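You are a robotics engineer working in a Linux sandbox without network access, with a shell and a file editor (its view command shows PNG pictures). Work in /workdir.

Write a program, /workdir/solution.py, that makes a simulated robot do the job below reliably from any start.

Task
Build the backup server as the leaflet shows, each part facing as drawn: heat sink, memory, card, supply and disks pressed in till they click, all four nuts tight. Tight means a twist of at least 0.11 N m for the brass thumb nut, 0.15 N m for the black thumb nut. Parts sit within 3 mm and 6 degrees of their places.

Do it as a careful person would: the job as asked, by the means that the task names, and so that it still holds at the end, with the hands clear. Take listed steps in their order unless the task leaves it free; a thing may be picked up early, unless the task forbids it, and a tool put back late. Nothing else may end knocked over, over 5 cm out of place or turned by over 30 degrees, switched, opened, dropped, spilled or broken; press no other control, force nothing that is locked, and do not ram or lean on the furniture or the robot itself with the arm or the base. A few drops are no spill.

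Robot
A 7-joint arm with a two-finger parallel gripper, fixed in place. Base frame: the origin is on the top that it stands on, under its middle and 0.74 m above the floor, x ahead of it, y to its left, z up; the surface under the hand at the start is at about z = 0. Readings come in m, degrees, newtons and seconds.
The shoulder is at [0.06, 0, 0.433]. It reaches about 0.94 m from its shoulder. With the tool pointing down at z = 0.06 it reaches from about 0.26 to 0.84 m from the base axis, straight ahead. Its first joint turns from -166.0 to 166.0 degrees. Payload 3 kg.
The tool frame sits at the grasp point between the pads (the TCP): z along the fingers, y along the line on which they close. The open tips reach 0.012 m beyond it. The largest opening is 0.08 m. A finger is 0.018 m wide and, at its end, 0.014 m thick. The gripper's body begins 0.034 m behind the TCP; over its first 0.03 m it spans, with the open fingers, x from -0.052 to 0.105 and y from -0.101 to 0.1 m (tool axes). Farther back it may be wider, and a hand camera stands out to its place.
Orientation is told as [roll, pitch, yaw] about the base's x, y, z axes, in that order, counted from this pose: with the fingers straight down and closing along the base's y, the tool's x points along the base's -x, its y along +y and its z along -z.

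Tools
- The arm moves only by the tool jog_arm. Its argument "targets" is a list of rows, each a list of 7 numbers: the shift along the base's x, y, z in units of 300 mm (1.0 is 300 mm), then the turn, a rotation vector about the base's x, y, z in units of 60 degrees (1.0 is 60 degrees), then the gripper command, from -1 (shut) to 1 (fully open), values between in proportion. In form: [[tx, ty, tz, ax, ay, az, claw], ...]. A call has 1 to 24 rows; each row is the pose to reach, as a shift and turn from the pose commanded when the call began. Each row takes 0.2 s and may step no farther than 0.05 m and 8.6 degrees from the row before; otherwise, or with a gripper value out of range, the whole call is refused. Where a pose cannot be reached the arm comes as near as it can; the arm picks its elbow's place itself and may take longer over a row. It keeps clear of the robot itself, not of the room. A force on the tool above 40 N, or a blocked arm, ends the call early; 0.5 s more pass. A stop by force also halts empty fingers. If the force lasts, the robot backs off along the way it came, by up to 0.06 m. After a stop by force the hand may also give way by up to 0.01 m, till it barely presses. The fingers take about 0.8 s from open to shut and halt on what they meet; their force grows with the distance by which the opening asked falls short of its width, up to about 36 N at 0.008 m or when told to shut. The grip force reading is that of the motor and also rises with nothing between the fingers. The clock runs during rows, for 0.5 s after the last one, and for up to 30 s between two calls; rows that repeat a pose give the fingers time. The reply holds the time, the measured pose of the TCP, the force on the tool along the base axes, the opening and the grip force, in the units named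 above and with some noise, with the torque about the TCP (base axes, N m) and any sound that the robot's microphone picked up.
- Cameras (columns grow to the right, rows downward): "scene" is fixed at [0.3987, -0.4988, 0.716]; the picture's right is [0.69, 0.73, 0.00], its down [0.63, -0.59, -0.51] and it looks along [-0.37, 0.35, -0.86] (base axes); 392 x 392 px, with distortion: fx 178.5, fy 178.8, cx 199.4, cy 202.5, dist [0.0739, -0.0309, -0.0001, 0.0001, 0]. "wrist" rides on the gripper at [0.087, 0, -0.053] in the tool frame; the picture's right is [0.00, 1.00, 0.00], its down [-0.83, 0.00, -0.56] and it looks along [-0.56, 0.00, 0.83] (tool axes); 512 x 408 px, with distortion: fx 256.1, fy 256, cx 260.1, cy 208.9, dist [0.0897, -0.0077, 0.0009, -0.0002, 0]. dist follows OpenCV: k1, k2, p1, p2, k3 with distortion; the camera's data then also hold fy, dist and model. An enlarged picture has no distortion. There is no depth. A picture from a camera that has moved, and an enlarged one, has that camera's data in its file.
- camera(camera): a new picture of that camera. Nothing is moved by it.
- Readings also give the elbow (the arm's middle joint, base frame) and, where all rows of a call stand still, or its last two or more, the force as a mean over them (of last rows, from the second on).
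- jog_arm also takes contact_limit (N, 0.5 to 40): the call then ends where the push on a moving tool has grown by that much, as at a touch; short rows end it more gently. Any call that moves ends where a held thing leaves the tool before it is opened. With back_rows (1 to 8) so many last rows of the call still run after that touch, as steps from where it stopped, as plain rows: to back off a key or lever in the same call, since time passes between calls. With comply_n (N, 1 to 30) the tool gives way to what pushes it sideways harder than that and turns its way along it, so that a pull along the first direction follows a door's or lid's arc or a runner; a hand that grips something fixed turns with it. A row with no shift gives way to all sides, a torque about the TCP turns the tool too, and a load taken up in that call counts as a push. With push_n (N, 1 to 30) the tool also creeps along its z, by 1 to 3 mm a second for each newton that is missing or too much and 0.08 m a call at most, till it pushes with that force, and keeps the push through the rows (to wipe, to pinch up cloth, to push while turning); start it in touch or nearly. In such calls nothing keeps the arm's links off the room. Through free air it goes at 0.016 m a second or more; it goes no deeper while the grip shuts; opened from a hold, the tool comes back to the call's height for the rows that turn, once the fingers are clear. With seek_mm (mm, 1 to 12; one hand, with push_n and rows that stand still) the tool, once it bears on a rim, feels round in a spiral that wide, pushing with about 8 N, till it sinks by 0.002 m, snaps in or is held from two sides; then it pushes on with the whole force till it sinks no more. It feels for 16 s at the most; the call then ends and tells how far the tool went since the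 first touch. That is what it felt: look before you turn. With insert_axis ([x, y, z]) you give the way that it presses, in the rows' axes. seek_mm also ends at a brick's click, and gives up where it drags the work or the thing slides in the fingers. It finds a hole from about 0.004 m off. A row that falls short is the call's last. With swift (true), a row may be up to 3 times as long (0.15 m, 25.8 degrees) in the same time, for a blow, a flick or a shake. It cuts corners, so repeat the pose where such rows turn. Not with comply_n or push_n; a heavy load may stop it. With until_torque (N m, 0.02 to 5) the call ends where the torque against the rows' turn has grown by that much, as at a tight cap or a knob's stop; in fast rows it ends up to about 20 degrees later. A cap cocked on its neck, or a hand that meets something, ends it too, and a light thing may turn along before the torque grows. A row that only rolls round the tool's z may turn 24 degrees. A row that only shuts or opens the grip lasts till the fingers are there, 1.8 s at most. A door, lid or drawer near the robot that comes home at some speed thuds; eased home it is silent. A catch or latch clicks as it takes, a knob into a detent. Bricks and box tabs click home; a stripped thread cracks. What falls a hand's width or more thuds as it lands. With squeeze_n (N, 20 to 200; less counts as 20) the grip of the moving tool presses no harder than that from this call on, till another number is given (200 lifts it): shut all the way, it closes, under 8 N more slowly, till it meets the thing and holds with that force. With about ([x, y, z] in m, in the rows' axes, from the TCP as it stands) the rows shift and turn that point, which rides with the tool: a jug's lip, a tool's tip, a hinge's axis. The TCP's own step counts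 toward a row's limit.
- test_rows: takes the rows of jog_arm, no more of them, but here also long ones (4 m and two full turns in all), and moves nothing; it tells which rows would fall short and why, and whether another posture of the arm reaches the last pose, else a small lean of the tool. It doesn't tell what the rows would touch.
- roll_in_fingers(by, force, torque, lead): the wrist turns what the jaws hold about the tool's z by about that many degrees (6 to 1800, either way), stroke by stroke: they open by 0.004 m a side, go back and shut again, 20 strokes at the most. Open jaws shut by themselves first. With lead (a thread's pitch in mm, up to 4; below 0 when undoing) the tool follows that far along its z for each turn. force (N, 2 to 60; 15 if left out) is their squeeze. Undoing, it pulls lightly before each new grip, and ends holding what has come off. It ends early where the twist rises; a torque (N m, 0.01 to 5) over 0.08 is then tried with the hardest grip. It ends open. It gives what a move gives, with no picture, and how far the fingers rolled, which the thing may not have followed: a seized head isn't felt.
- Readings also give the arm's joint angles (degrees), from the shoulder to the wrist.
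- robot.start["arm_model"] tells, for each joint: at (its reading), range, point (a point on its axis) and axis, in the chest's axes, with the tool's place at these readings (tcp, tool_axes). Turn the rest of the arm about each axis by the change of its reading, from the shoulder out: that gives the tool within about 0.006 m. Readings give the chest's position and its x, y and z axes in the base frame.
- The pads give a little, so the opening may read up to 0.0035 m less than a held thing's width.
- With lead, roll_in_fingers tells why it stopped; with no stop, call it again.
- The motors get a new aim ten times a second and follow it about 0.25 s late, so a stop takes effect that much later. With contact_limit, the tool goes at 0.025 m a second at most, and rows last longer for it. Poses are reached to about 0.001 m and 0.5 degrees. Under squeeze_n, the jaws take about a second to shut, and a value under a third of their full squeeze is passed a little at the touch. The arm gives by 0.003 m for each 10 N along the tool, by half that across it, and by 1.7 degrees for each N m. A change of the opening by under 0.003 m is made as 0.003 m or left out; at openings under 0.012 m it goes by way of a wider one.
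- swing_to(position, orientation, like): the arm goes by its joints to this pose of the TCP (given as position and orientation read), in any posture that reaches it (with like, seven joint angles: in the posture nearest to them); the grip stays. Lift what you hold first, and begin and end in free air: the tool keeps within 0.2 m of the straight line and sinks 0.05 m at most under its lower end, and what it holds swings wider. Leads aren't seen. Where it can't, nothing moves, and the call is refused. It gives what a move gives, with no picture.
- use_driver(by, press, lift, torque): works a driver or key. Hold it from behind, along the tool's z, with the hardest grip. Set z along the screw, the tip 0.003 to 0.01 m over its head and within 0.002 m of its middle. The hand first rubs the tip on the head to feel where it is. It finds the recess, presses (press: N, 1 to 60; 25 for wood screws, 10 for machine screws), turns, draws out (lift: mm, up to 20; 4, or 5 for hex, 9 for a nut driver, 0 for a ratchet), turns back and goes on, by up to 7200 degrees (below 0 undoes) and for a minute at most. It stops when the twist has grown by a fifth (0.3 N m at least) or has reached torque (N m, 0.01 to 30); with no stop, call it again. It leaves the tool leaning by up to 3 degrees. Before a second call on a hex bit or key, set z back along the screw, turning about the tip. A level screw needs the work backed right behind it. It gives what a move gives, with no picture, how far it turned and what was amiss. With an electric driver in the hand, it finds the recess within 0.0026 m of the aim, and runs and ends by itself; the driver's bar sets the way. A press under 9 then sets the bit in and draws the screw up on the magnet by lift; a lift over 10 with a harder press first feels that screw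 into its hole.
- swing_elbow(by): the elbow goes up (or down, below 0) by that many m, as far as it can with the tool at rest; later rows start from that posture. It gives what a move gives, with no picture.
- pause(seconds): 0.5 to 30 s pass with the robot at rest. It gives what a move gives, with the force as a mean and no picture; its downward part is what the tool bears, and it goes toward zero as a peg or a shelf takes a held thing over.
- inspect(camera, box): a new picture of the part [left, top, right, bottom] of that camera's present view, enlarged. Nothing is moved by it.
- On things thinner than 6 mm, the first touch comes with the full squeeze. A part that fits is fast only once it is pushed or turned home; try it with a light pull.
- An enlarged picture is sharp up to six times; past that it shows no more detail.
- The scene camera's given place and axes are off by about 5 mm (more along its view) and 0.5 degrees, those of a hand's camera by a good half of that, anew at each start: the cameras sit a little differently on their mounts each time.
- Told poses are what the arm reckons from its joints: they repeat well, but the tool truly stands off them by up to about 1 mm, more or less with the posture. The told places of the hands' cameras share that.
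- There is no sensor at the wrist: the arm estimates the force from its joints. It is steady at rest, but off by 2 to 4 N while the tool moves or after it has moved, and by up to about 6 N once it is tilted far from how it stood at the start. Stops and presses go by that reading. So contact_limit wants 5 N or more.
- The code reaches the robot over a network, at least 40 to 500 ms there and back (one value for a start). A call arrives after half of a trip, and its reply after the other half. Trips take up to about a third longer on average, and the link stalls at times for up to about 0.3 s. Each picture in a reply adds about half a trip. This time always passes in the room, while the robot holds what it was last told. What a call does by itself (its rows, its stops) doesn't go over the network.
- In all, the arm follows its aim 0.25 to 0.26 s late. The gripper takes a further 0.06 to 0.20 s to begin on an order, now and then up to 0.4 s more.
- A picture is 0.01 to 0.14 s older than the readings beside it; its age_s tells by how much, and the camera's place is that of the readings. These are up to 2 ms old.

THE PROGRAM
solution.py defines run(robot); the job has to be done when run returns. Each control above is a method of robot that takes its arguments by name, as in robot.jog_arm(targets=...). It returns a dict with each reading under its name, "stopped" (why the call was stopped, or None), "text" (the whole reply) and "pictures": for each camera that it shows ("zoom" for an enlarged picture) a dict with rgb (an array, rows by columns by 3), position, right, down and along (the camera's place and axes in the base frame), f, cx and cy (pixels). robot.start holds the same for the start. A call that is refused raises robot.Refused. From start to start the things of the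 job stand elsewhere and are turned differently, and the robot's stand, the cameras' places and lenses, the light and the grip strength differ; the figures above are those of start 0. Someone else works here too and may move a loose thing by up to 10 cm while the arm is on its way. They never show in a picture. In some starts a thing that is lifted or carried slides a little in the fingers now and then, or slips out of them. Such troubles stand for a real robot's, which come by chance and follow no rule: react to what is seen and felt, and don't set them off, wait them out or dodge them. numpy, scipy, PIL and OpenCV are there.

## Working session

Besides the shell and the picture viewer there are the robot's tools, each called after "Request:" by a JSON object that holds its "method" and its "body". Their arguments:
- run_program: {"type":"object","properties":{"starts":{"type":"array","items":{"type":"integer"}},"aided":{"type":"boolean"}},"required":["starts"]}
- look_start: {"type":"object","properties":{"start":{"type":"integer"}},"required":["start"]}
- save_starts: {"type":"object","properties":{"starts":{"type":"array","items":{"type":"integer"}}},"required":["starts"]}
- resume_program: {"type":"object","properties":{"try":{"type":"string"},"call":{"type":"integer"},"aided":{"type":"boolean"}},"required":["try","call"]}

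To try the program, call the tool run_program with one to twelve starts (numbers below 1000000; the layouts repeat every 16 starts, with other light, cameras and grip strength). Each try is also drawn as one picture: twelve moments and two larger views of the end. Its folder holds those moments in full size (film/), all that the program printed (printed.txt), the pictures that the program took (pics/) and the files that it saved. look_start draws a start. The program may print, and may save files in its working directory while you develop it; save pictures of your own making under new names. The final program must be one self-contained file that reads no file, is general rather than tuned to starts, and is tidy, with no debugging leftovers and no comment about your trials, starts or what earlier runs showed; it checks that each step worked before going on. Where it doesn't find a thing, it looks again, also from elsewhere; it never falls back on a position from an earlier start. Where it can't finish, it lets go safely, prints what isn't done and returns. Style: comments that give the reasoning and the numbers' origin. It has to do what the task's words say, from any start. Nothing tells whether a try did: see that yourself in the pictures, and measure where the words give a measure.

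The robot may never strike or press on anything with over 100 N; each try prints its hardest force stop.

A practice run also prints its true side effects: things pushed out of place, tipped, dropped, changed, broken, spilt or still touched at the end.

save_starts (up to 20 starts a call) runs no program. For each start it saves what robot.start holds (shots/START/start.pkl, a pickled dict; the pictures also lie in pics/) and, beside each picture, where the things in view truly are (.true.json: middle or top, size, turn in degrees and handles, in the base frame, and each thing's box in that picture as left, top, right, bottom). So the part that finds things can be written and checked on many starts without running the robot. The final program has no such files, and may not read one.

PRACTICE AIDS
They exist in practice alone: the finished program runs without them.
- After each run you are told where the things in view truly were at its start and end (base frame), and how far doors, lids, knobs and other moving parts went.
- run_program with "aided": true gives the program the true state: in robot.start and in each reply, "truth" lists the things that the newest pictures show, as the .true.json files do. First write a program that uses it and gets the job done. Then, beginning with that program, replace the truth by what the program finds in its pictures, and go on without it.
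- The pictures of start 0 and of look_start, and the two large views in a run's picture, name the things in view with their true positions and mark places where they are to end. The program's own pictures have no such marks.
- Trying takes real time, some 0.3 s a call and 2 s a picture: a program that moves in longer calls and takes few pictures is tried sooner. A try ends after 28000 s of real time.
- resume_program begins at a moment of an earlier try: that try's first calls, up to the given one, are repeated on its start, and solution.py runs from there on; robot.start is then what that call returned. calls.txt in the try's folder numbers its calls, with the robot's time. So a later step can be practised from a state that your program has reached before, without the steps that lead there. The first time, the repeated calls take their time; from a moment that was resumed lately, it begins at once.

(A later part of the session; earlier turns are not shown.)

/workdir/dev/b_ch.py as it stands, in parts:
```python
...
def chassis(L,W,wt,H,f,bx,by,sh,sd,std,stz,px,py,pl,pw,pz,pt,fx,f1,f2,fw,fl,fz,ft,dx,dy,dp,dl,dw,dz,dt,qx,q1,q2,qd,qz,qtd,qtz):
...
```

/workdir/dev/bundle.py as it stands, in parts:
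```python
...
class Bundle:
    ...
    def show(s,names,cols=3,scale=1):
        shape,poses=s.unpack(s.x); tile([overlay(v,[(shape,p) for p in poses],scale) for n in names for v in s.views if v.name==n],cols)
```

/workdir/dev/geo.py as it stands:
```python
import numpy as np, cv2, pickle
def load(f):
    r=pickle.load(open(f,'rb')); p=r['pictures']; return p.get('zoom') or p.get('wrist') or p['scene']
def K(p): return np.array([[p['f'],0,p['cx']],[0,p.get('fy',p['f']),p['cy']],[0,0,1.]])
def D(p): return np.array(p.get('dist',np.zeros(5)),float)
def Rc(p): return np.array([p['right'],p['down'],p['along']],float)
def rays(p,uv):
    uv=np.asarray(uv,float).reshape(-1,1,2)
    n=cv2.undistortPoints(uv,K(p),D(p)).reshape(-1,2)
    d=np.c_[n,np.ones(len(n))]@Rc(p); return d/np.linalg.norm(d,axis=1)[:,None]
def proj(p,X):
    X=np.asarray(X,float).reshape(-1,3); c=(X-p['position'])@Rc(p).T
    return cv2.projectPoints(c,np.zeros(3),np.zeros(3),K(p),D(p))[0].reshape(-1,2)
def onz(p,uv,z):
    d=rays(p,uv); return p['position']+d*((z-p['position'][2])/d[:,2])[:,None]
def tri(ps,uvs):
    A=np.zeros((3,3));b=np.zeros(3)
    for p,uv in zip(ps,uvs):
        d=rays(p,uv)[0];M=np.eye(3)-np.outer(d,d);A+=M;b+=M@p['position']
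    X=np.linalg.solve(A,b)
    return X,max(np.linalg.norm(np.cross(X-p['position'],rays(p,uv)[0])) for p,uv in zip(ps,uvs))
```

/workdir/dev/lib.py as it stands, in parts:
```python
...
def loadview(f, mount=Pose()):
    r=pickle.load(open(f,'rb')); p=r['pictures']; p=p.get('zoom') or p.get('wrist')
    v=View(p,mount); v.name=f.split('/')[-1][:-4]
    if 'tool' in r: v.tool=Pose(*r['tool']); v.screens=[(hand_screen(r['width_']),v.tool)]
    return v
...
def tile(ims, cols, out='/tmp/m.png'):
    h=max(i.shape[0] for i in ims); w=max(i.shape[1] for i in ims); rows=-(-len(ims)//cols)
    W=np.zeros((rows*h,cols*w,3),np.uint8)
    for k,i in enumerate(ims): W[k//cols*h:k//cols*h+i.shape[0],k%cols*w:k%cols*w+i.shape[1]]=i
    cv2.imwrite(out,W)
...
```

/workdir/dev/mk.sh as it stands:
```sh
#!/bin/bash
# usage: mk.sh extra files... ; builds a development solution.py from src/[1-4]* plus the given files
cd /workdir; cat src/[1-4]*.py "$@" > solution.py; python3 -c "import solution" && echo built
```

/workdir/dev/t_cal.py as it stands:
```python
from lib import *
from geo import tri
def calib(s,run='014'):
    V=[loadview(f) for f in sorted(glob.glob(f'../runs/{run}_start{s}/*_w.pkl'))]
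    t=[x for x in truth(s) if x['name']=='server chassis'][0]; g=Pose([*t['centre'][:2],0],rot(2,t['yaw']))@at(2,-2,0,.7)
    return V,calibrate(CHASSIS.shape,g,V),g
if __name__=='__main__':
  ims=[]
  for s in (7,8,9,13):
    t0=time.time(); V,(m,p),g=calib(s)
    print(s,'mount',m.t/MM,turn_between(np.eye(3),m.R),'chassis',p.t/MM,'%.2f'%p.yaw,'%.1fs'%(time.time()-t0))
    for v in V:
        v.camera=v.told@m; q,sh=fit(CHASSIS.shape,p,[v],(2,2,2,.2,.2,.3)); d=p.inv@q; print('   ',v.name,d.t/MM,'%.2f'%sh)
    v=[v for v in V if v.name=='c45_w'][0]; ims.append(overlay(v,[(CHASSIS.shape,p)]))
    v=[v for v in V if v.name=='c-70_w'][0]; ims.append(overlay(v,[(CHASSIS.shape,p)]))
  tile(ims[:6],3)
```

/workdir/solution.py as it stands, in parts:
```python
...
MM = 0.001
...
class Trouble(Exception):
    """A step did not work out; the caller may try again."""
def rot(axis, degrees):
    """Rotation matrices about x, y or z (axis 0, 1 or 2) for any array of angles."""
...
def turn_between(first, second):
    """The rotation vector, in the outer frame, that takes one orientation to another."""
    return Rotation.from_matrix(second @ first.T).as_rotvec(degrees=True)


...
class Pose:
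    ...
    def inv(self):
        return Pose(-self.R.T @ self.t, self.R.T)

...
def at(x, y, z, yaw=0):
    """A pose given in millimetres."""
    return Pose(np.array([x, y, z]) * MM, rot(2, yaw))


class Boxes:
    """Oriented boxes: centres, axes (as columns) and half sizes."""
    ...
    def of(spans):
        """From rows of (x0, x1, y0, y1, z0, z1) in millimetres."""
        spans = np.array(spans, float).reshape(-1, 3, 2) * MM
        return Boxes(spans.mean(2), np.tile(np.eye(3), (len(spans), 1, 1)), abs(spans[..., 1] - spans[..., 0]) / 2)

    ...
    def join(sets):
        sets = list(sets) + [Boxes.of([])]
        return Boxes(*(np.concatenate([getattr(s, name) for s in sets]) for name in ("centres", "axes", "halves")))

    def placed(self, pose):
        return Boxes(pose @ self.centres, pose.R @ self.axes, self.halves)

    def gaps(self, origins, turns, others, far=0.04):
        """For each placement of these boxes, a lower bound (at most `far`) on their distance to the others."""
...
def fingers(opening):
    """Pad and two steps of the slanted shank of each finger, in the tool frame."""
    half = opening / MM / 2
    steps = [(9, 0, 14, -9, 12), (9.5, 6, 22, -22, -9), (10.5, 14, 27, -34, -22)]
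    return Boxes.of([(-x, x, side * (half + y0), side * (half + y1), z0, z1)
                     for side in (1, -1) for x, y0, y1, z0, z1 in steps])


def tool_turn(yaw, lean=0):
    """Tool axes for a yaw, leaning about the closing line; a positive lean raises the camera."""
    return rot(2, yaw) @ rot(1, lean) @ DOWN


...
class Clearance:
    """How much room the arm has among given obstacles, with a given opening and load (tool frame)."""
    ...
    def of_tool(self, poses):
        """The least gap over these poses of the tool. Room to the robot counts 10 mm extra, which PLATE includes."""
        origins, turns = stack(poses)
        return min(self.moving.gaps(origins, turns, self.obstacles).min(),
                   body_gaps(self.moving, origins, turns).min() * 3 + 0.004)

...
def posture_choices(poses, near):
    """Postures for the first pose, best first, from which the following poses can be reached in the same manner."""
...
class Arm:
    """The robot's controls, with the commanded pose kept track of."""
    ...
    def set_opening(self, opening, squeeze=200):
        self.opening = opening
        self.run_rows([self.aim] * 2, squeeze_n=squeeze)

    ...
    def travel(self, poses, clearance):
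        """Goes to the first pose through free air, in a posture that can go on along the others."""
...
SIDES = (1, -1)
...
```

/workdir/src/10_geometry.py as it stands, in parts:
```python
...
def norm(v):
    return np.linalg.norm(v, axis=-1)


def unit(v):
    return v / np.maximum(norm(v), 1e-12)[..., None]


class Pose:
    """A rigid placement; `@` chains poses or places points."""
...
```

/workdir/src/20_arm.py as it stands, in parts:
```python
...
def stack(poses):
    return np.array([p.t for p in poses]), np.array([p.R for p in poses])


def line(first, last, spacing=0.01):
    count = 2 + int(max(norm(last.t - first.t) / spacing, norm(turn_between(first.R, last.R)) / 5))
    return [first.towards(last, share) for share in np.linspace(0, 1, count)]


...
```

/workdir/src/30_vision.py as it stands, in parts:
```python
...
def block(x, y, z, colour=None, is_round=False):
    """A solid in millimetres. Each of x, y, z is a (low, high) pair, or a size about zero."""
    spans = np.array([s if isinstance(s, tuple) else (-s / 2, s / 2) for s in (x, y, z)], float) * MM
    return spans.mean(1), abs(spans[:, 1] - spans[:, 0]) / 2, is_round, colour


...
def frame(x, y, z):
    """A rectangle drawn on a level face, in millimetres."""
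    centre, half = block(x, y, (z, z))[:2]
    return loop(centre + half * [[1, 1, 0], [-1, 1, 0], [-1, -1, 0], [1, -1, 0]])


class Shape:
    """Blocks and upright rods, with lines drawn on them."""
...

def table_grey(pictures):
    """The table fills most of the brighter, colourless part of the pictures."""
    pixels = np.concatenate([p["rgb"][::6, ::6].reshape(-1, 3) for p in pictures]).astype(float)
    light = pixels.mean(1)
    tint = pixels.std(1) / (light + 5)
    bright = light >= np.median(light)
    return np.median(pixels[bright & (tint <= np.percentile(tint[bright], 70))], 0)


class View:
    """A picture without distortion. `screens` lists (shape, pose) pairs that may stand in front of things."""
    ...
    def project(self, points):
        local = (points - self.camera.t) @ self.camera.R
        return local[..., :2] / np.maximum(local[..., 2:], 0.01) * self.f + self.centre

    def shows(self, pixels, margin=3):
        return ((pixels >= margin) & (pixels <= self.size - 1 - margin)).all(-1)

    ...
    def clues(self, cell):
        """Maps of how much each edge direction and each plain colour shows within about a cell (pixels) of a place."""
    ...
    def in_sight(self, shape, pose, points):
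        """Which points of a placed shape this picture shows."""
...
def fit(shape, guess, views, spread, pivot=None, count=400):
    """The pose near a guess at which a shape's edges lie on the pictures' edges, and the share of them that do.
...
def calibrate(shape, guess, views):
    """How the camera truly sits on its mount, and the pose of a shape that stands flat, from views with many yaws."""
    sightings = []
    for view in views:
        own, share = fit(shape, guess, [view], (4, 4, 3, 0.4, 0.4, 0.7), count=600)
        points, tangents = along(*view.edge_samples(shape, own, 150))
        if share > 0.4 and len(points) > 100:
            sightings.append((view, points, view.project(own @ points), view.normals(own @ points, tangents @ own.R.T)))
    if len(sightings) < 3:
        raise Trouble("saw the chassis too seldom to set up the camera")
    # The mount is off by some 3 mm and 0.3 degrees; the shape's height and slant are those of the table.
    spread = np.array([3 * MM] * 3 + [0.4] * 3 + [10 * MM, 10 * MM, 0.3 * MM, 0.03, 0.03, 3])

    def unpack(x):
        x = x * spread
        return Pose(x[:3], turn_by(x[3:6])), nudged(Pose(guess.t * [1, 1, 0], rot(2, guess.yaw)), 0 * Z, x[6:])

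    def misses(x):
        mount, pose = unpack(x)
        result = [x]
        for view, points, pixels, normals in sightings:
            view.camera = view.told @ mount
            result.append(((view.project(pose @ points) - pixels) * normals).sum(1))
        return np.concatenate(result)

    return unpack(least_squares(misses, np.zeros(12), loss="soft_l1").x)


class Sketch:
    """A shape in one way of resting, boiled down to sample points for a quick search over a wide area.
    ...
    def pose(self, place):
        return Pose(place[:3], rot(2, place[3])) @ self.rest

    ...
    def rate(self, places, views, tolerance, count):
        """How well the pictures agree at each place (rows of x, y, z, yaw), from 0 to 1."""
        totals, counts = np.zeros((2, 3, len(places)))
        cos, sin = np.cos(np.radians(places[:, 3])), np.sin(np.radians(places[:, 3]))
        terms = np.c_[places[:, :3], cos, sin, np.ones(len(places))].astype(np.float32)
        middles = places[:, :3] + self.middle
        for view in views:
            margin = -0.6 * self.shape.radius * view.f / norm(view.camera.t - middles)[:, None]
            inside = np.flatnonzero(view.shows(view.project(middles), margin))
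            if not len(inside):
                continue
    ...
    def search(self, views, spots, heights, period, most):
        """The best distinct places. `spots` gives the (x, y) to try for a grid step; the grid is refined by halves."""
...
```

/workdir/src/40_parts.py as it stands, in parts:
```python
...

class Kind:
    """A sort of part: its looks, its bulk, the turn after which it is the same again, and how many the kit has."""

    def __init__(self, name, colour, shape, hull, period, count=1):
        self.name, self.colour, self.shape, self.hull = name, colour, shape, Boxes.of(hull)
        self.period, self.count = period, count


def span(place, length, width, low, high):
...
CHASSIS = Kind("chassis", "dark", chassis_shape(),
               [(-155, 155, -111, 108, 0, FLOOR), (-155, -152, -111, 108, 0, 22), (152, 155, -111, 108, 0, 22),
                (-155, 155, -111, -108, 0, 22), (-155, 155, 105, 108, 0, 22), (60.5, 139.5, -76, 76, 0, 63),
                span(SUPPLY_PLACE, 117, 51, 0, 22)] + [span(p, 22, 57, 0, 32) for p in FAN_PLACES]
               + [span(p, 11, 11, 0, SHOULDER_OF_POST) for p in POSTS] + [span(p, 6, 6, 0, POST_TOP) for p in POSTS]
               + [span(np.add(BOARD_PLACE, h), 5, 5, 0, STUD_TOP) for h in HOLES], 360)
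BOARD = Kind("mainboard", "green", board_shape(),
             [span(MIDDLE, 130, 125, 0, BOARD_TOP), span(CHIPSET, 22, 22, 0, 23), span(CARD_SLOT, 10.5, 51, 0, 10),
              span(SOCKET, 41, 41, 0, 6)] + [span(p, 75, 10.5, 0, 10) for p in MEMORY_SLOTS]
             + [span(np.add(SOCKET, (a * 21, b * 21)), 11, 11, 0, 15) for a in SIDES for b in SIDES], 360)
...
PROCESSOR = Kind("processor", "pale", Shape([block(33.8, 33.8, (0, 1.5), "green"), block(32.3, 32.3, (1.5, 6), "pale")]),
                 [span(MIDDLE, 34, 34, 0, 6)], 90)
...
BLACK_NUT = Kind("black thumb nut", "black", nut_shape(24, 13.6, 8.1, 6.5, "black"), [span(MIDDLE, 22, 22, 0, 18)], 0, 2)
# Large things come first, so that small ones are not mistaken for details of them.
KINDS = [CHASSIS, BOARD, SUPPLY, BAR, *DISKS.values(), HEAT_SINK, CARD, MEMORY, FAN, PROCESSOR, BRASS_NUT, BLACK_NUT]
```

View /tmp/m.png

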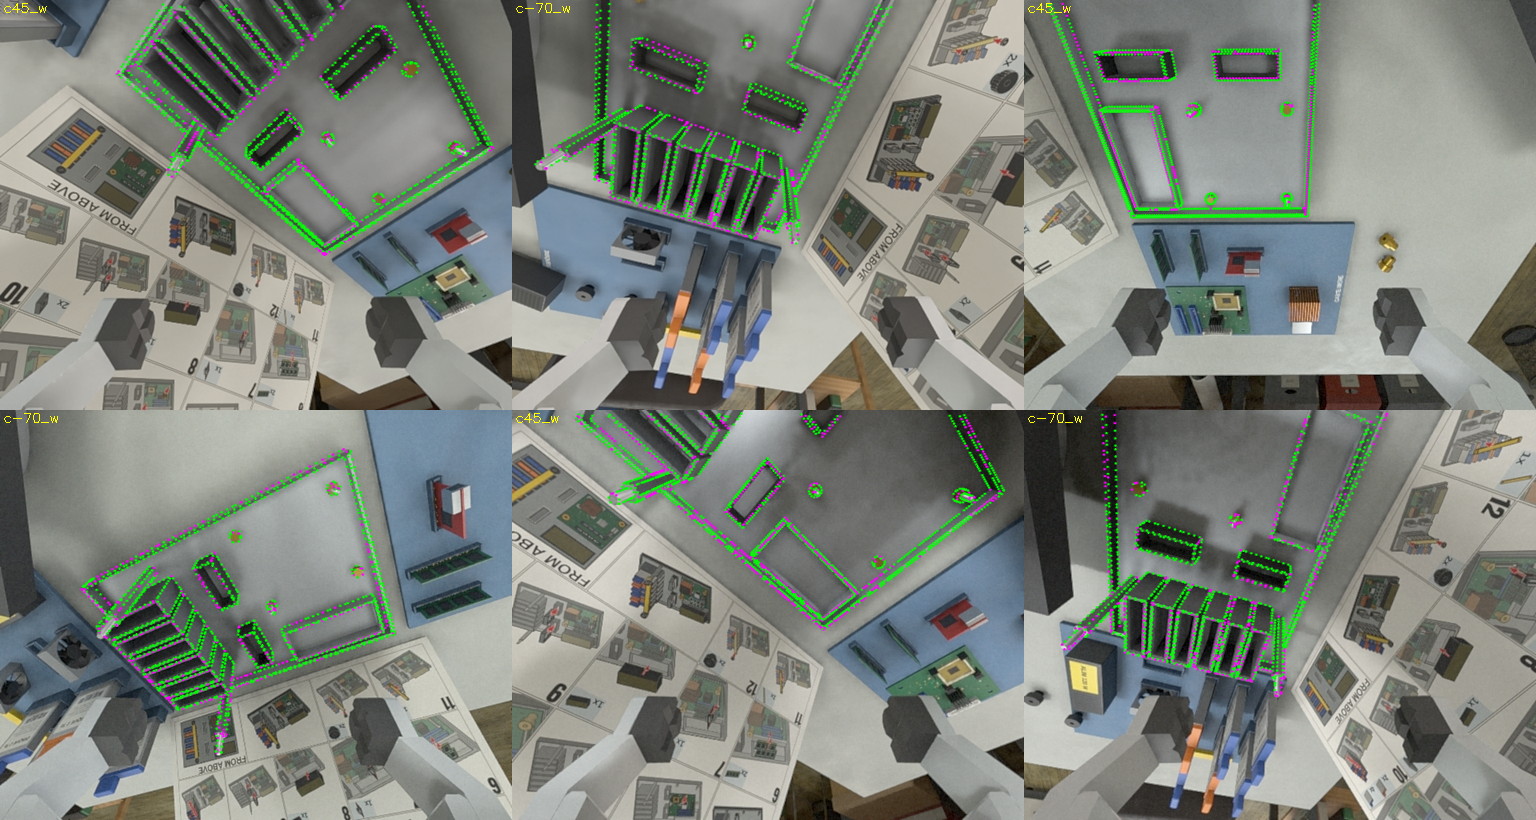

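```bash
cd /workdir; sed -i 's/\[10 \* MM, 10 \* MM, 0.3 \* MM, 0.03, 0.03, 3\]/[10 * MM, 10 * MM, 0.02 * MM, 0.01, 0.01, 3]/' src/30_vision.py; cd dev; cat >> lib.py <<'E'
def rectify(v,pose,xr,yr,res):
    xs=np.arange(xr[0],xr[1],res); ys=np.arange(yr[1],yr[0],-res); P=np.stack([*np.meshgrid(xs,ys),np.zeros((len(ys),len(xs)))],-1)*MM
    return cv2.remap(np.ascontiguousarray(v.rgb[:,:,::-1]),v.project(pose@P).astype(np.float32),None,cv2.INTER_LINEAR)
E
cat > t_leaf.py <<'E'
from t_cal import *
ims=[]
for s in (7,8,9,13):
    V,(m,p),g=calib(s); print(s,m.t/MM,p.t/MM)
    for v in V: v.camera=v.told@m
    D={v.name:v for v in V}
    # foot line and slope: search for the plane on which the views agree best
    best=[]
    for y0 in range(130,200,4):
      for yaw in np.arange(-4,4.1,1):
        for sl in (45,50,55):
            L=p@at(0,y0,0,yaw)@Pose(R=rot(0,sl))
            a,b=[cv2.GaussianBlur(rectify(D[n],L,(-120,120),(10,110),2).mean(2),(0,0),1) for n in ('c45_w','c160_w' if s!=8 else 's-40_w')]
            best.append((np.corrcoef(a.ravel(),b.ravel())[0,1],y0,yaw,sl))
    from scipy.optimize import minimize
    def f(x):
        L=p@at(0,x[0],0,x[1])@Pose(R=rot(0,x[2])); a,b=[cv2.GaussianBlur(rectify(D[n],L,(-120,120),(10,110),1).mean(2),(0,0),1) for n in ('c45_w','c160_w' if s!=8 else 's-40_w')]
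        return -np.corrcoef(a.ravel(),b.ravel())[0,1]
    r=minimize(f,np.array(max(best)[1:])+.01,method='Nelder-Mead'); print(max(best),r.x,r.fun)
    x=r.x; L=p@at(0,x[0],0,x[1])@Pose(R=rot(0,x[2]))
    ims.append(rectify(D['c45_w' if s!=8 else 's-40_w'],L,(-300,300),(-30,330),.8))
tile(ims,2)
E
python3 t_leaf.py
```

```text
7 [-0.488 -3.289  4.109] [276.935  13.027   0.012]
(np.float64(0.31944578093417214), 138, np.float64(-1.0), 55) [186.639  -1.351 106.025] -0.5877038305008215
8 [ 5.205 -0.252 -0.498] [ 349.813 -107.173   -0.002]
(np.float64(0.30619215180057335), 182, np.float64(4.0), 45) [183.705   4.127  47.79 ] -0.2784024415661287
9 [-4.087 -1.887 -1.729] [265.828 -53.642   0.02 ]
(np.float64(0.019156094927085837), 198, np.float64(-2.0), 55) [211.86   -1.312 119.715] -0.26455050776127614
13 [-0.603  2.374  4.828] [272.622  -0.984   0.003]
(np.float64(0.4024151379009338), 146, np.float64(4.0), 55) [174.139  18.01   62.796] -0.4347384033964799
numpy/lib/_function_base_impl.py:3065: RuntimeWarning: invalid value encountered in divide
  c /= stddev[:, None]
numpy/lib/_function_base_impl.py:3066: RuntimeWarning: invalid value encountered in divide
  c /= stddev[None, :]
```

View /tmp/m.png

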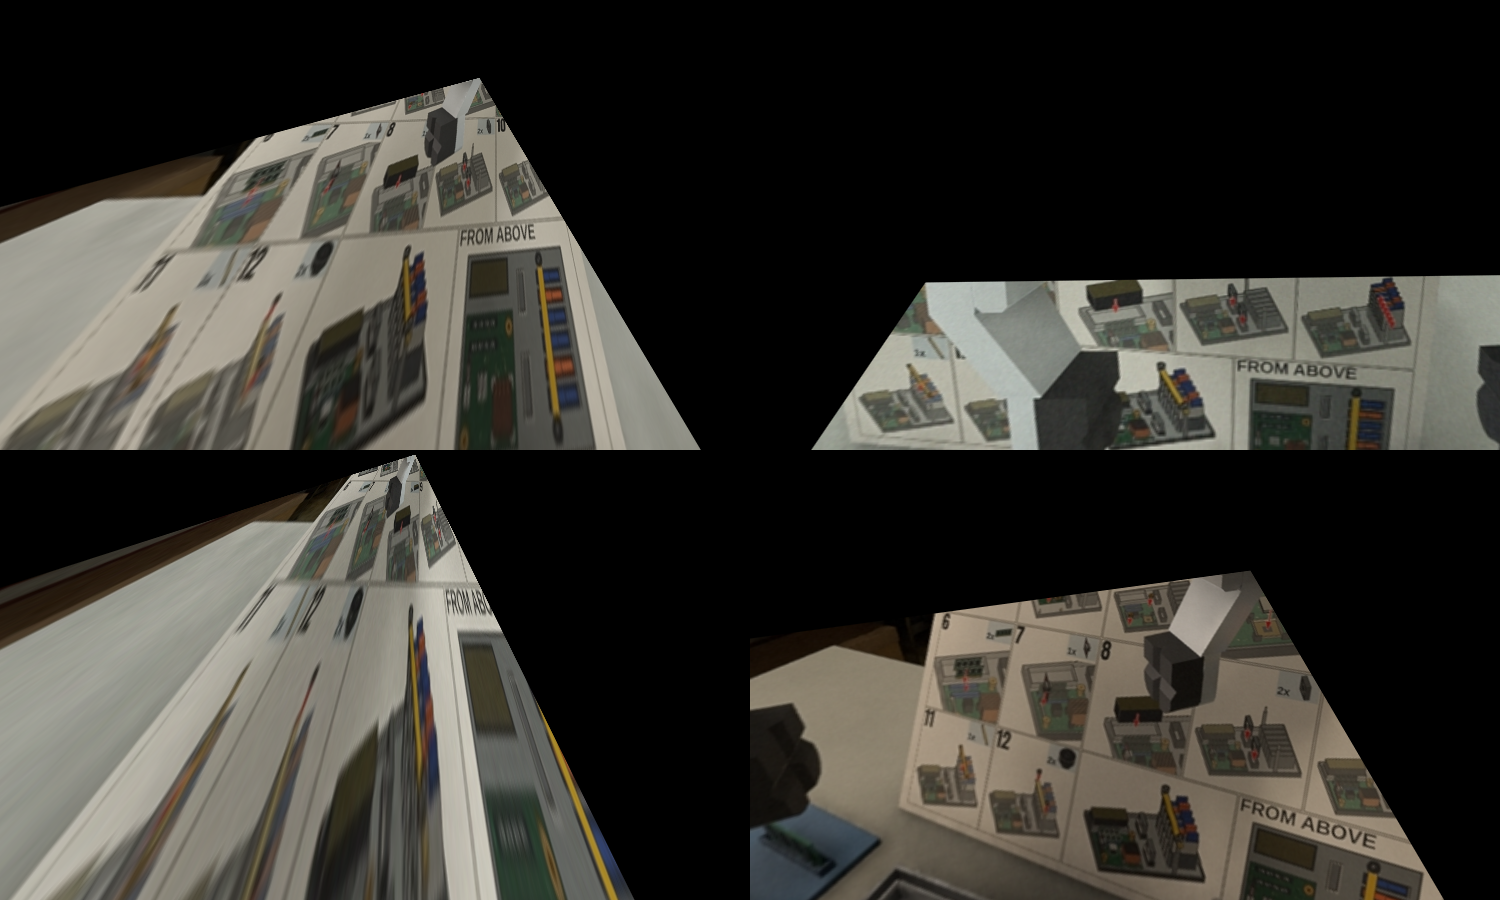

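```bash
cd /workdir/dev; cat > t_leaf.py <<'E'
from t_cal import *
ims=[]; sift=cv2.SIFT_create(contrastThreshold=0.02)
for s in (7,8,9,13):
    V,(m,p),g=calib(s)
    V+=[loadview(f) for f in glob.glob(f'../runs/014_start{s}/s*_[23].pkl')]
    for v in V: v.camera=v.told@m; v.k,v.d=sift.detectAndCompute(cv2.cvtColor(v.rgb,cv2.COLOR_RGB2GRAY),None)
    D={v.name:v for v in V}; P=[]
    for a,b in itertools.combinations(V,2):
        if norm(a.camera.t-b.camera.t)<.05 or a.d is None or b.d is None or len(b.d)<2: continue
        for x,y in cv2.BFMatcher().knnMatch(a.d,b.d,2):
            if x.distance>.8*y.distance: continue
            A=np.zeros((3,3));c=np.zeros(3);rs=[]
            for v,q in ((a,a.k[x.queryIdx].pt),(b,b.k[x.trainIdx].pt)):
                d=unit(v.camera.R@np.r_[(np.array(q)-v.centre)/v.f,1]); Mx=np.eye(3)-np.outer(d,d); A+=Mx;c+=Mx@v.camera.t; rs.append((Mx,v.camera.t))
            Xw=np.linalg.solve(A,c)
            if norm(rs[0][0]@(Xw-rs[0][1]))<.0007: P.append(p.inv@Xw)
    P=np.array(P); P=P[(P[:,1]>.13)&(abs(P[:,0])<.25)&(P[:,2]>0)&(P[:,2]<.3)]
    r=least_squares(lambda x:(P[:,2]-(x[0]*P[:,0]+x[1]*(P[:,1]-x[2])))/.002,[0,1.1,.15],loss='cauchy').x
    yaw=-np.degrees(np.arctan(r[0]/r[1])); sl=np.degrees(np.arctan(np.hypot(r[0],r[1]))); print(s,len(P),'foot %.1f yaw %.1f slope %.1f'%(r[2]/MM,yaw,sl))
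    L=p@at(0,r[2]/MM,0,yaw)@Pose(R=rot(0,sl))
    im=rectify(D['c45_w' if s!=8 else 's-40_w'],L,(-300,300),(-30,330),.8); cv2.line(im,(0,412),(750,412),(0,0,255)); ims.append(im)
tile(ims,2)
E
python3 t_leaf.py
```

```text
7 913 foot 146.6 yaw 2.6 slope 59.8
8 209 foot 141.5 yaw -0.7 slope 60.0
9 934 foot 149.1 yaw -1.6 slope 60.1
13 874 foot 142.6 yaw -2.6 slope 60.1
```

View /tmp/m.png

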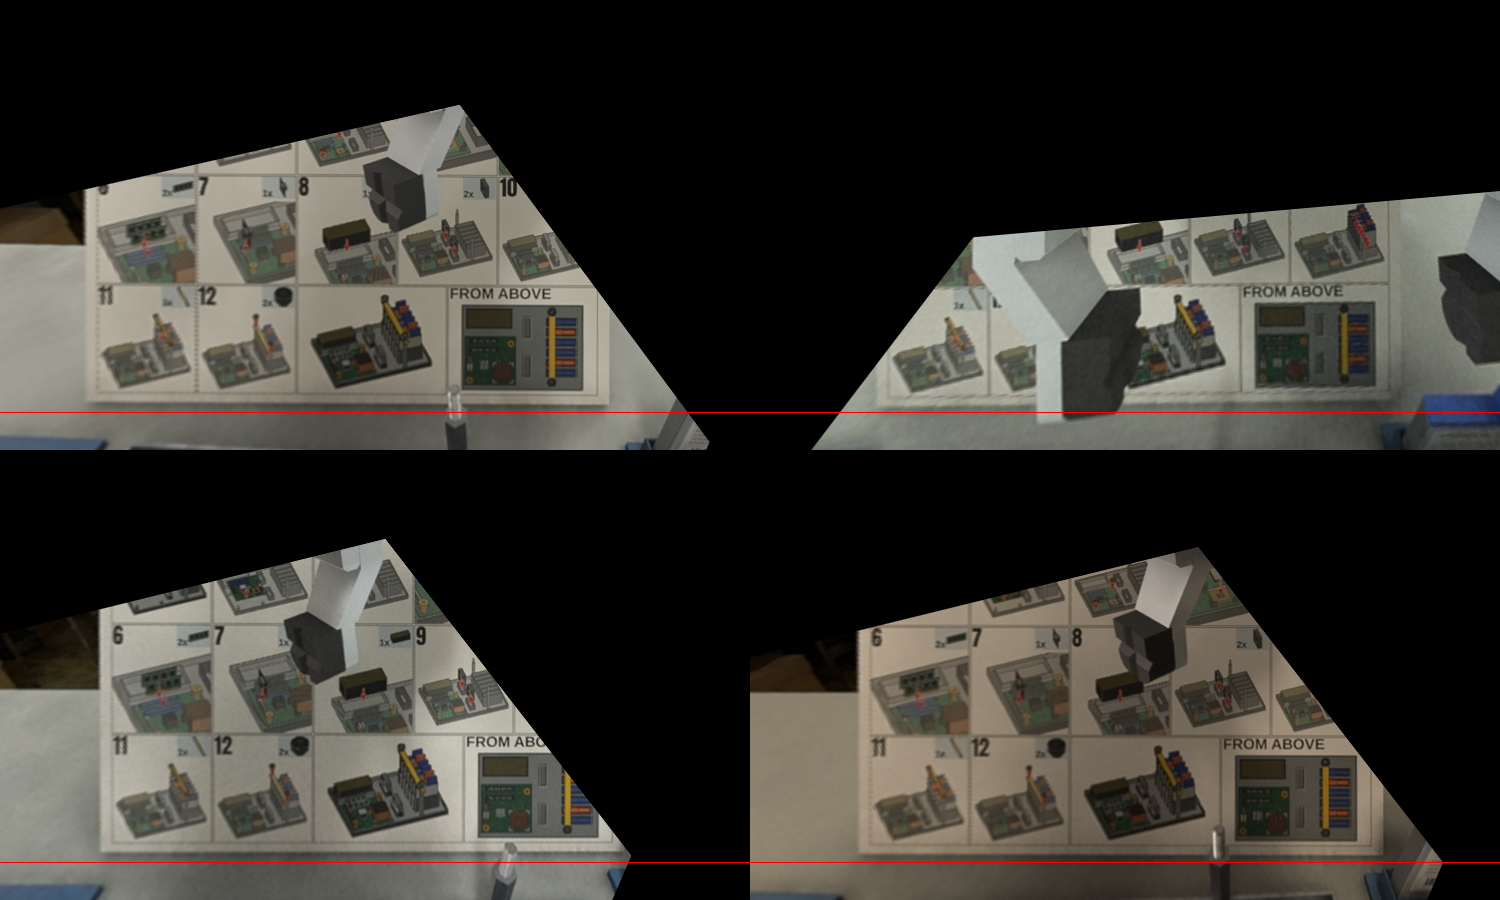

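```bash
cd /workdir
python3 - <<'E'
p=open('/workdir/src/40_parts.py').read()
p=p.replace('''# Large things come first''','''# The leaflet is an A3 sheet that leans back at 60 degrees, 8 mm up from where its plane meets the table.
LEAFLET_SLOPE = Pose(R=rot(0, 60)) @ at(0, 8, 0)
LEAFLET_FRAMES = [frame(420, (0, 297), 0), frame(402, (8, 94), 0), frame(402, (95, 182), 0), frame((-122, -41), (8, 182), 0)]
LEAFLET = Kind("leaflet", "pale", Shape([block(420, (4, 5), (0, 1))], [LEAFLET_SLOPE @ f for f in LEAFLET_FRAMES]), [], 360)
LEAFLET.hull = Boxes.join([Boxes.of([(-212, 212, 0, 299, -150, 0)]).placed(LEAFLET_SLOPE), Boxes.of([(-212, 212, 3, 160, 0, 8)])])
# Large things come first''').replace('KINDS = [CHASSIS, BOARD','KINDS = [BOARD')
open('/workdir/src/40_parts.py','w').write(p)
E
cat > src/45_scene.py <<'E'
# ---------------------------------------------------------------------------------------------------------------------
# The scene: what lies where
# ---------------------------------------------------------------------------------------------------------------------

MAT, STAND = 8 * MM, 16 * MM  # heights of the mats, and of the processor's stand on one
TABLE = Boxes.of([(-1000, 1000, -1000, 1000, -100, 0)])
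# Before anything is known: the tallest part is 131 mm, and the leaflet stands somewhere beyond half a metre.
UNKNOWN_ROOM = Boxes.join([Boxes.of([(-1000, 1000, -1000, 1000, -100, 140)])]
                          + [Boxes.of([(500, 1000, -200, 200, 0, 270)]).placed(at(0, 0, 0, a)) for a in (-70, -35, 0, 35)])
# Places to look down from, in the chassis' frame (mm): over the mats at its two ends, then farther afield.
LOOKOUTS = [[(230, -60), (430, -60), (-230, -60), (-430, -60)],
            [(-330, 80), (-330, -230), (0, -20), (330, -230), (330, 80)],
            [(560, -100), (140, -260), (-140, -260), (-560, -100)]]
SURVEY_HEIGHT = 0.36


class Thing:
    def __init__(self, kind, pose):
        self.kind, self.pose = kind, pose
        self.fitted = False  # True once it is built in

    @property
    def hull(self):
        return self.kind.hull.placed(self.pose)

    @property
    def middle(self):
        return self.pose @ self.kind.shape.middle

    def gap_to(self, boxes):
        return self.kind.hull.gaps(self.pose.t[None], self.pose.R[None], boxes)[0]


def grid(centre, radius, step):
    line = np.arange(-radius, radius + step, step)
    spots = np.stack(np.meshgrid(line, line), -1).reshape(-1, 2)
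    return spots[norm(spots) <= radius] + centre[:2]


class Scene:
    """Takes pictures with the wrist camera and keeps track of the things that they show."""

    def __init__(self, arm):
        self.arm = arm
        self.lens = arm.robot.start["pictures"]["wrist"]
        self.camera = arm.pose.inv @ View(self.lens, Pose()).told  # in the tool frame
        self.mount, self.white = Pose(), None
        self.chassis = self.leaflet = self.held = None
        self.things, self.sketches = [], {}

    def obstacles(self, *without):
        if self.leaflet is None:
            return UNKNOWN_ROOM
        return Boxes.join([TABLE, self.leaflet.hull] + [t.hull for t in self.things if t not in without])

    def screens(self):
        pads = fingers(self.arm.width)
        hand = Shape([(c, h + 0.001, False, None) for c, h in zip(pads.centres, pads.halves)])
        return [(hand, self.arm.pose)] + [(thing.kind.shape, thing.pose) for thing in self.things]

    def shoot(self, box):
        picture = self.arm.robot.inspect(camera="wrist", box=[int(round(b)) for b in box])["pictures"]["zoom"]
        return View(picture, self.mount, self.screens(), self.white)

    def wide(self):
        return self.shoot([0, 0, *self.lens["rgb"].shape[1::-1]])

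    def quarters(self):
        half = np.array(self.lens["rgb"].shape[1::-1]) // 2
        return [self.shoot([*(corner * half), *((corner + 1) * half)]) for corner in np.array([[0, 0], [1, 0], [0, 1], [1, 1]])]

    def close_up(self, points, margin):
        """A picture enlarged as far as it still takes in these points with a margin (m); sharp up to six times."""
        local = (self.arm.pose @ self.camera @ self.mount).inv @ points
        depth = np.maximum(local[:, 2:], 0.02)
        flat = local[:, :2] / depth
        pixels = flat * (1 + self.lens["dist"][0] * np.minimum(norm(flat), 1.3) ** 2)[:, None] * self.lens["f"]
        size = np.array(self.lens["rgb"].shape[1::-1])
        low, high = (np.clip(pick(pixels + side * margin / depth * self.lens["f"], 0) + (self.lens["cx"], self.lens["cy"]), 0, size)
                     for pick, side in ((np.min, -1), (np.max, 1)))
        extent = size * max(((high - low) / size).max(), 1 / 6)
        corner = np.clip((low + high - extent) / 2, 0, size - extent)
        return self.shoot([*corner, *(corner + extent)])

    def go_look(self, target, distance, slant=0):
        """Brings the camera's axis onto a point, by the easiest yaw. Returns whether it got there."""
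        clearance = Clearance(self.obstacles(), self.arm.opening)
        ahead = math.degrees(math.atan2(target[1], target[0]))
        tilt = math.degrees(math.acos(self.camera.R[2, 2]))
        for turn in (0, 35, -35, 70, -70, 110, -110, 180):
            R = tool_turn(ahead + turn, tilt - slant)
            pose = Pose(target - R @ (self.camera @ (distance * Z)), R)
            if clearance.of_tool([pose]) > 0.02 and (posture_choices([pose], self.arm.q)[1] > 4).any():
                try:
                    self.arm.travel([pose], clearance)
                    return True
                except Trouble:
                    pass
        return False

    def sketch(self, kind, rest):
        if (kind, rest) not in self.sketches:
            self.sketches[kind, rest] = Sketch(kind.shape, kind.colour, RESTS[rest])
        return self.sketches[kind, rest]

    def tint(self, kind, pose, views):
        """The share of a part's most telling colour that the pictures show where it should be."""
        sketch = self.sketch(kind, "upright")
        points = sketch.rest.inv @ sketch.groups[1][0]
        values = []
        for view in views:
            maps, stride = view.clues(2)
            pixels = view.project(pose @ points[view.in_sight(kind.shape, pose, points)])
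            values += list(maps[(*(np.rint(pixels[:, ::-1]).astype(int) // stride).T, sketch.key_layer)])
        return sum(values) / 255 / (len(values) + 3)

    def measure(self, kind, guess, views, spread, pivot=None):
        """A part's pose near a guess, and how sure that is, from 0 to 1."""
        views = [v for v in views if v.shows(v.project(guess @ kind.shape.middle), -0.5 * kind.shape.radius * v.f / 0.3)] or views
        pose, share = fit(kind.shape, guess, views, spread, pivot)
        return pose, share * min(1, 0.3 + 1.2 * self.tint(kind, pose, views))

    def candidates(self, kind, views, spots, rests):
        """Where the pictures may show a part of this kind: (sureness, pose), best first."""
        found = []
        heights = [0, MAT] + [STAND] * (kind is PROCESSOR)
        for rest in rests:
            sketch = self.sketch(kind, rest)
            places = sketch.search(views, spots, heights, kind.period if rest == "upright" else 360, 2 * kind.count + 2)
            for place, rating in zip(places, sketch.rate(np.array(places).reshape(-1, 4), views, 0.002, 120)):
                if rating > 0.45:
                    tip = 1.5 if rest == "upright" else 6
                    pose, sureness = self.measure(kind, sketch.pose(place), views, (1.5, 1.5, 2.5, tip, tip, 3))
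                    found.append((math.sqrt(sureness * rating), pose))
        return sorted(found, key=lambda entry: -entry[0])

    def set_up(self):
        """Finds the chassis, learns from it how the camera is mounted, and finds the leaflet behind it."""
        self.arm.set_opening(0)
        views = []
        for bearing in (0, -35, 35, -70, 70):
            if self.go_look(rot(2, bearing) @ [0.35, 0, 0], 0.42):
                views.append(self.wide())
                self.white = table_grey(views)
                for view in views:
                    view.white = self.white
                sketch = self.sketch(CHASSIS, "upright")
                places = sketch.search(views, lambda step: grid(np.array([0.3, 0]), 0.3, step), [0], 360, 3)
                found = [fit(CHASSIS.shape, sketch.pose(p), views[-1:], (4, 4, 3, 0.4, 0.4, 1)) for p in places]
                pose, share = max(found, key=lambda entry: entry[1], default=(None, 0))
                LOG("chassis", [round(f[1], 2) for f in found])
                if share > 0.45:
                    break
        else:
            raise Trouble("the chassis is not to be seen")
        # Rolling the hand on the spot shows the camera's place about the tool's axis.
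        bearing = math.degrees(math.atan2(pose.t[1], pose.t[0]))
        for yaw in (-85, -10, 65, 140):
            try:
                self.arm.travel([Pose(rot(2, bearing) @ [0.375, 0, 0.26], tool_turn(bearing + yaw))], Clearance(UNKNOWN_ROOM, 0))
                views.append(self.wide())
            except Trouble:
                continue
        self.mount, pose = calibrate(CHASSIS.shape, pose, views)
        self.chassis = Thing(CHASSIS, pose)
        self.chassis.fitted = True
        self.things.append(self.chassis)
        for view in views:
            view.camera = view.told @ self.mount
            view.screens.append((CHASSIS.shape, pose))
        found = [fit(LEAFLET.shape, pose @ at(x, y, 0), views, (20, 5, 0.3, 0.1, 0.1, 3))
                 for x in (-40, 0, 40) for y in range(135, 250, 12)]
        place, share = max(found, key=lambda entry: entry[1])
        LOG("mount", self.mount.t / MM, turn_between(np.eye(3), self.mount.R), "chassis", pose.t / MM, pose.yaw,
            "leaflet", (pose.inv @ place).t / MM, (pose.inv @ place).yaw, sorted(round(f[1], 2) for f in found)[::-4])
        # A leaflet that was not made out is taken to stand as near as it can.
        self.leaflet = Thing(LEAFLET, place if share > 0.4 else pose @ at(0, 135, 0))

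    def missing(self):
        return [kind for kind in KINDS if sum(thing.kind is kind for thing in self.things) < kind.count]

    def free_spots(self, centre, radius):
        """A function that gives, for a grid step, the spots around a point where a part can lie."""
        def spots(step):
            places = grid(centre, radius, step)
            behind = self.leaflet.pose.inv @ np.c_[places, np.zeros(len(places))]
            return places[(behind[:, 1] < 0) | ((abs(behind[:, 0]) > 0.21) & (behind[:, 1] < 0.12))]
        return spots

    def add_finds(self, views, spots, kinds):
        for kind in kinds:
            for sureness, pose in self.candidates(kind, views, spots, kind.rests):
                thing = Thing(kind, pose)
                clear = thing.gap_to(Boxes.join(t.hull for t in self.things)) > -0.003
                if clear and kind in self.missing():
                    LOG("  %s %.2f" % (kind.name, sureness), (thing.middle / MM).round(), round(pose.yaw), round(pose.tilt))
                if sureness > 0.55 and clear and kind in self.missing():
                    self.things.append(thing)
                    for view in views:
                        view.screens.append((kind.shape, pose))

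    def survey(self):
        """Looks over the table, from more and more places, till no part is missing."""
        self.arm.set_opening(0)
        tall = Boxes.of([(side * 160, side * 620, -380, 200, 0, 135) for side in SIDES]).placed(self.chassis.pose)
        views = []
        for lookouts in LOOKOUTS:
            for x, y in lookouts:
                if self.go_look(self.chassis.pose @ (np.array([x, y, 0]) * MM), SURVEY_HEIGHT):
                    views += self.quarters()
            self.add_finds(views, self.free_spots(self.chassis.pose.t, 0.65), self.missing())
            if not self.missing():
                return


E
python3 - <<'E'
p=open('/workdir/src/40_parts.py').read()
p=p.replace('''class Kind:''','''RESTS = {"upright": np.eye(3), "on +x": rot(1, 90), "on -x": rot(1, -90), "on +y": rot(0, -90), "on -y": rot(0, 90),
         "upside down": rot(1, 180)}


class Kind:''').replace('''        self.period, self.count = period, count
''','''        self.period, self.count = period, count
        self.rests = ["upright"] + ["on +x"] * (period == 0)
''')
open('/workdir/src/40_parts.py','w').write(p)
s=open('/workdir/src/30_vision.py').read()
s=s.replace('def table_grey(pictures):','def table_grey(views):').replace('[p["rgb"][::6, ::6].reshape(-1, 3) for p in pictures]','[view.rgb[::6, ::6].reshape(-1, 3) for view in views]')
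s=s.replace('''        totals, counts = np.zeros((2, 3, len(places)))''','''        totals, counts = np.zeros((2, 3, len(places)))''')
open('/workdir/src/30_vision.py','w').write(s)
E
cat > dev/debug.py <<'E'
import pickle, time
np.set_printoptions(suppress=True, linewidth=220, precision=2)
_log = open("log.txt", "a")
def LOG(*a):
    print(*[("%.2f" % x if isinstance(x, float) else x) for x in a], file=_log, flush=True)
_shots = [0]
_shoot = Scene.shoot
def _shoot_saved(self, box):
    view = _shoot(self, box); _shots[0] += 1
    state = dict(rgb=cv2.imencode(".png", view.rgb)[1], told=(view.told.t, view.told.R), f=view.f, centre=view.centre, mount=(self.mount.t, self.mount.R), white=self.white,
                 tool=(self.arm.pose.t, self.arm.pose.R), width=self.arm.width, things=[(t.kind.name, t.pose.t, t.pose.R) for t in self.things])
    view.name = "v%03d" % _shots[0]
    pickle.dump(state, open(view.name + ".pkl", "wb"))
    return view
Scene.shoot = _shoot_saved
E
cat > dev/p_survey.py <<'E'
def run(robot):
    arm=Arm(robot); scene=Scene(arm); t=time.process_time()
    scene.set_up(); LOG('cpu',time.process_time()-t)
    scene.survey(); LOG('cpu',time.process_time()-t)
    print('missing',[k.name for k in scene.missing()],_shots)
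E
sed -i 's#python3 -c "import solution"#(cd /tmp; python3 /workdir/solution.py)#' dev/mk.sh; dev/mk.sh dev/debug.py dev/p_survey.py
```

```text
built
```

Request:
{"method": "run_program", "body": {"starts": [18,20,24]}}

```text
start 18: the program ran to its end; ended at 146 s after 85 calls; force stops 0; side effects: none; picture: runs/015_start18/film.png
truly, at the start (base frame, m): server chassis middle [0.319, 0.002, 0.065], turned -93.0 degrees; mainboard middle [0.365, 0.385, 0.02], turned -90.0 degrees; processor middle [0.21, 0.415, 0.019], turned -90.0 degrees; cooling fan middle [0.275, -0.205, 0.033], turned -90.0 degrees; cooling fan middle [0.275, -0.26, 0.033], turned -90.0 degrees; clamp bar middle [0.396, -0.408, 0.013], turned -101.0 degrees; brass thumb nut middle [0.205, 0.23, 0.019], turned -90.0 degrees; heat sink middle [0.21, 0.345, 0.024], turned -90.0 degrees; memory module middle [0.41, 0.245, 0.023], turned -90.0 degrees; memory module middle [0.36, 0.245, 0.023], turned -90.0 degrees; network card middle [0.295, 0.245, 0.031], turned -90.0 degrees; power supply middle [0.187, -0.248, 0.028], turned -90.0 degrees; hard disk middle [0.391, -0.225, 0.068], turned -90.0 degrees; hard disk middle [0.345, -0.225, 0.068], turned -90.0 degrees; hard disk middle [0.437, -0.225, 0.068], turned -90.0 degrees; hard disk middle [0.437, -0.33, 0.068], turned -90.0 degrees
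truly, at the end (base frame, m): server chassis middle [0.319, 0.002, 0.065], turned -93.0 degrees; mainboard middle [0.365, 0.385, 0.02], turned -90.0 degrees; processor middle [0.21, 0.415, 0.019], turned -90.0 degrees; cooling fan middle [0.275, -0.205, 0.033], turned -90.0 degrees; cooling fan middle [0.275, -0.26, 0.033], turned -90.0 degrees; clamp bar middle [0.396, -0.408, 0.013], turned -101.0 degrees; brass thumb nut middle [0.205, 0.23, 0.019], turned -90.0 degrees; heat sink middle [0.21, 0.345, 0.024], turned -90.0 degrees; memory module middle [0.41, 0.245, 0.023], turned -90.0 degrees; memory module middle [0.36, 0.245, 0.023], turned -90.0 degrees; network card middle [0.295, 0.245, 0.031], turned -90.0 degrees; power supply middle [0.187, -0.248, 0.028], turned -90.0 degrees; hard disk middle [0.391, -0.225, 0.068], turned -90.0 degrees; hard disk middle [0.345, -0.225, 0.068], turned -90.0 degrees; hard disk middle [0.437, -0.225, 0.068], turned -90.0 degrees; hard disk middle [0.437, -0.33, 0.068], turned -90.0 degrees
solution.py:1090: RuntimeWarning: overflow encountered in scalar add
  return sum(values) / 255 / (len(values) + 3)
missing ['mainboard', 'power supply', 'clamp bar', 'orange disk', 'blue disk', 'heat sink', 'card', 'memory module', 'fan', 'processor', 'brass thumb nut', 'black thumb nut'] [57]

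start 20: the program ran to its end; ended at 114 s after 88 calls; force stops 0; side effects: none; picture: runs/015_start20/film.png
truly, at the start (base frame, m): server chassis middle [0.276, 0.01, 0.065], turned -90.0 degrees; mainboard middle [0.315, 0.385, 0.02], turned -90.0 degrees; processor middle [0.16, 0.415, 0.019], turned -90.0 degrees; cooling fan middle [0.225, -0.205, 0.033], turned -90.0 degrees; cooling fan middle [0.245, -0.345, 0.033], turned -64.0 degrees; clamp bar middle [0.275, -0.418, 0.013], turned -90.0 degrees; brass thumb nut middle [0.155, 0.28, 0.019], turned -90.0 degrees; brass thumb nut middle [0.155, 0.23, 0.019], turned -90.0 degrees; heat sink middle [0.052, 0.283, 0.016], turned 89.0 degrees; memory module middle [0.36, 0.245, 0.023], turned -90.0 degrees; memory module middle [0.31, 0.245, 0.023], turned -90.0 degrees; network card middle [0.245, 0.245, 0.031], turned -90.0 degrees; hard disk middle [0.341, -0.225, 0.068], turned -90.0 degrees; hard disk middle [0.295, -0.225, 0.068], turned -90.0 degrees; hard disk middle [0.387, -0.225, 0.068], turned -90.0 degrees; hard disk middle [0.387, -0.33, 0.068], turned -90.0 degrees
truly, at the end (base frame, m): server chassis middle [0.276, 0.01, 0.065], turned -90.0 degrees; mainboard middle [0.315, 0.385, 0.02], turned -90.0 degrees; processor middle [0.16, 0.415, 0.019], turned -90.0 degrees; cooling fan middle [0.225, -0.205, 0.033], turned -90.0 degrees; cooling fan middle [0.245, -0.345, 0.033], turned -64.0 degrees; brass thumb nut middle [0.155, 0.28, 0.019], turned -90.0 degrees; brass thumb nut middle [0.155, 0.23, 0.019], turned -90.0 degrees; heat sink middle [0.052, 0.283, 0.016], turned 89.0 degrees; memory module middle [0.36, 0.245, 0.023], turned -90.0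 degrees; memory module middle [0.31, 0.245, 0.023], turned -90.0 degrees; network card middle [0.245, 0.245, 0.031], turned -90.0 degrees; hard disk middle [0.341, -0.225, 0.068], turned -90.0 degrees; hard disk middle [0.295, -0.225, 0.068], turned -90.0 degrees; hard disk middle [0.387, -0.225, 0.068], turned -90.0 degrees; electronics board middle [0.245, 0.33, 0.008], turned -90.0 degrees
solution.py:1090: RuntimeWarning: overflow encountered in scalar add
  return sum(values) / 255 / (len(values) + 3)
missing ['mainboard', 'power supply', 'clamp bar', 'orange disk', 'blue disk', 'heat sink', 'card', 'memory module', 'fan', 'processor', 'brass thumb nut', 'black thumb nut'] [57]

start 24: the program ran to its end; ended at 110 s after 77 calls; force stops 0; side effects: none; picture: runs/015_start24/film.png
truly, at the start (base frame, m): server chassis middle [0.349, -0.105, 0.065], turned -135.0 degrees; mainboard middle [0.636, 0.12, 0.02], turned -135.0 degrees; processor middle [0.548, 0.251, 0.019], turned -135.0 degrees; cooling fan middle [0.156, -0.233, 0.033], turned -135.0 degrees; cooling fan middle [0.072, -0.33, 0.033], turned -170.0 degrees; clamp bar middle [0.04, -0.419, 0.013], turned -135.0 degrees; brass thumb nut middle [0.359, 0.237, 0.009], turned 113.0 degrees; brass thumb nut middle [0.336, 0.205, 0.009], turned 5.0 degrees; heat sink middle [0.498, 0.202, 0.024], turned -135.0 degrees; memory module middle [0.569, -0.01, 0.023], turned -135.0 degrees; memory module middle [0.534, 0.025, 0.023], turned -135.0 degrees; network card middle [0.488, 0.071, 0.031], turned -135.0 degrees; power supply middle [0.063, -0.202, 0.028], turned -135.0 degrees; hard disk middle [0.224, -0.329, 0.068], turned -135.0 degrees; hard disk middle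 [0.191, -0.297, 0.068], turned -135.0 degrees; hard disk middle [0.256, -0.362, 0.068], turned -135.0 degrees
truly, at the end (base frame, m): server chassis middle [0.349, -0.105, 0.065], turned -135.0 degrees; mainboard middle [0.636, 0.12, 0.02], turned -135.0 degrees; processor middle [0.548, 0.251, 0.019], turned -135.0 degrees; cooling fan middle [0.072, -0.33, 0.033], turned -170.0 degrees; clamp bar middle [0.04, -0.419, 0.013], turned -135.0 degrees; brass thumb nut middle [0.359, 0.237, 0.009], turned 113.0 degrees; heat sink middle [0.498, 0.202, 0.024], turned -135.0 degrees; memory module middle [0.569, -0.01, 0.023], turned -135.0 degrees; memory module middle [0.534, 0.025, 0.023], turned -135.0 degrees; network card middle [0.488, 0.071, 0.031], turned -135.0 degrees; hard disk middle [0.224, -0.329, 0.068], turned -135.0 degrees; hard disk middle [0.191, -0.297, 0.068], turned -135.0 degrees; hard disk middle [0.256, -0.362, 0.068], turned -135.0 degrees; hard disk middle [0.182, -0.436, 0.068], turned -135.0 degrees; hard disk middle [0.149, -0.404, 0.068], turned -135.0 degrees; hard disk middle [0.117, -0.371, 0.068], turned -135.0 degrees
solution.py:1090: RuntimeWarning: overflow encountered in scalar add
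  return sum(values) / 255 / (len(values) + 3)
missing ['mainboard', 'power supply', 'clamp bar', 'orange disk', 'blue disk', 'heat sink', 'card', 'memory module', 'fan', 'processor', 'brass thumb nut', 'black thumb nut'] [53]
```

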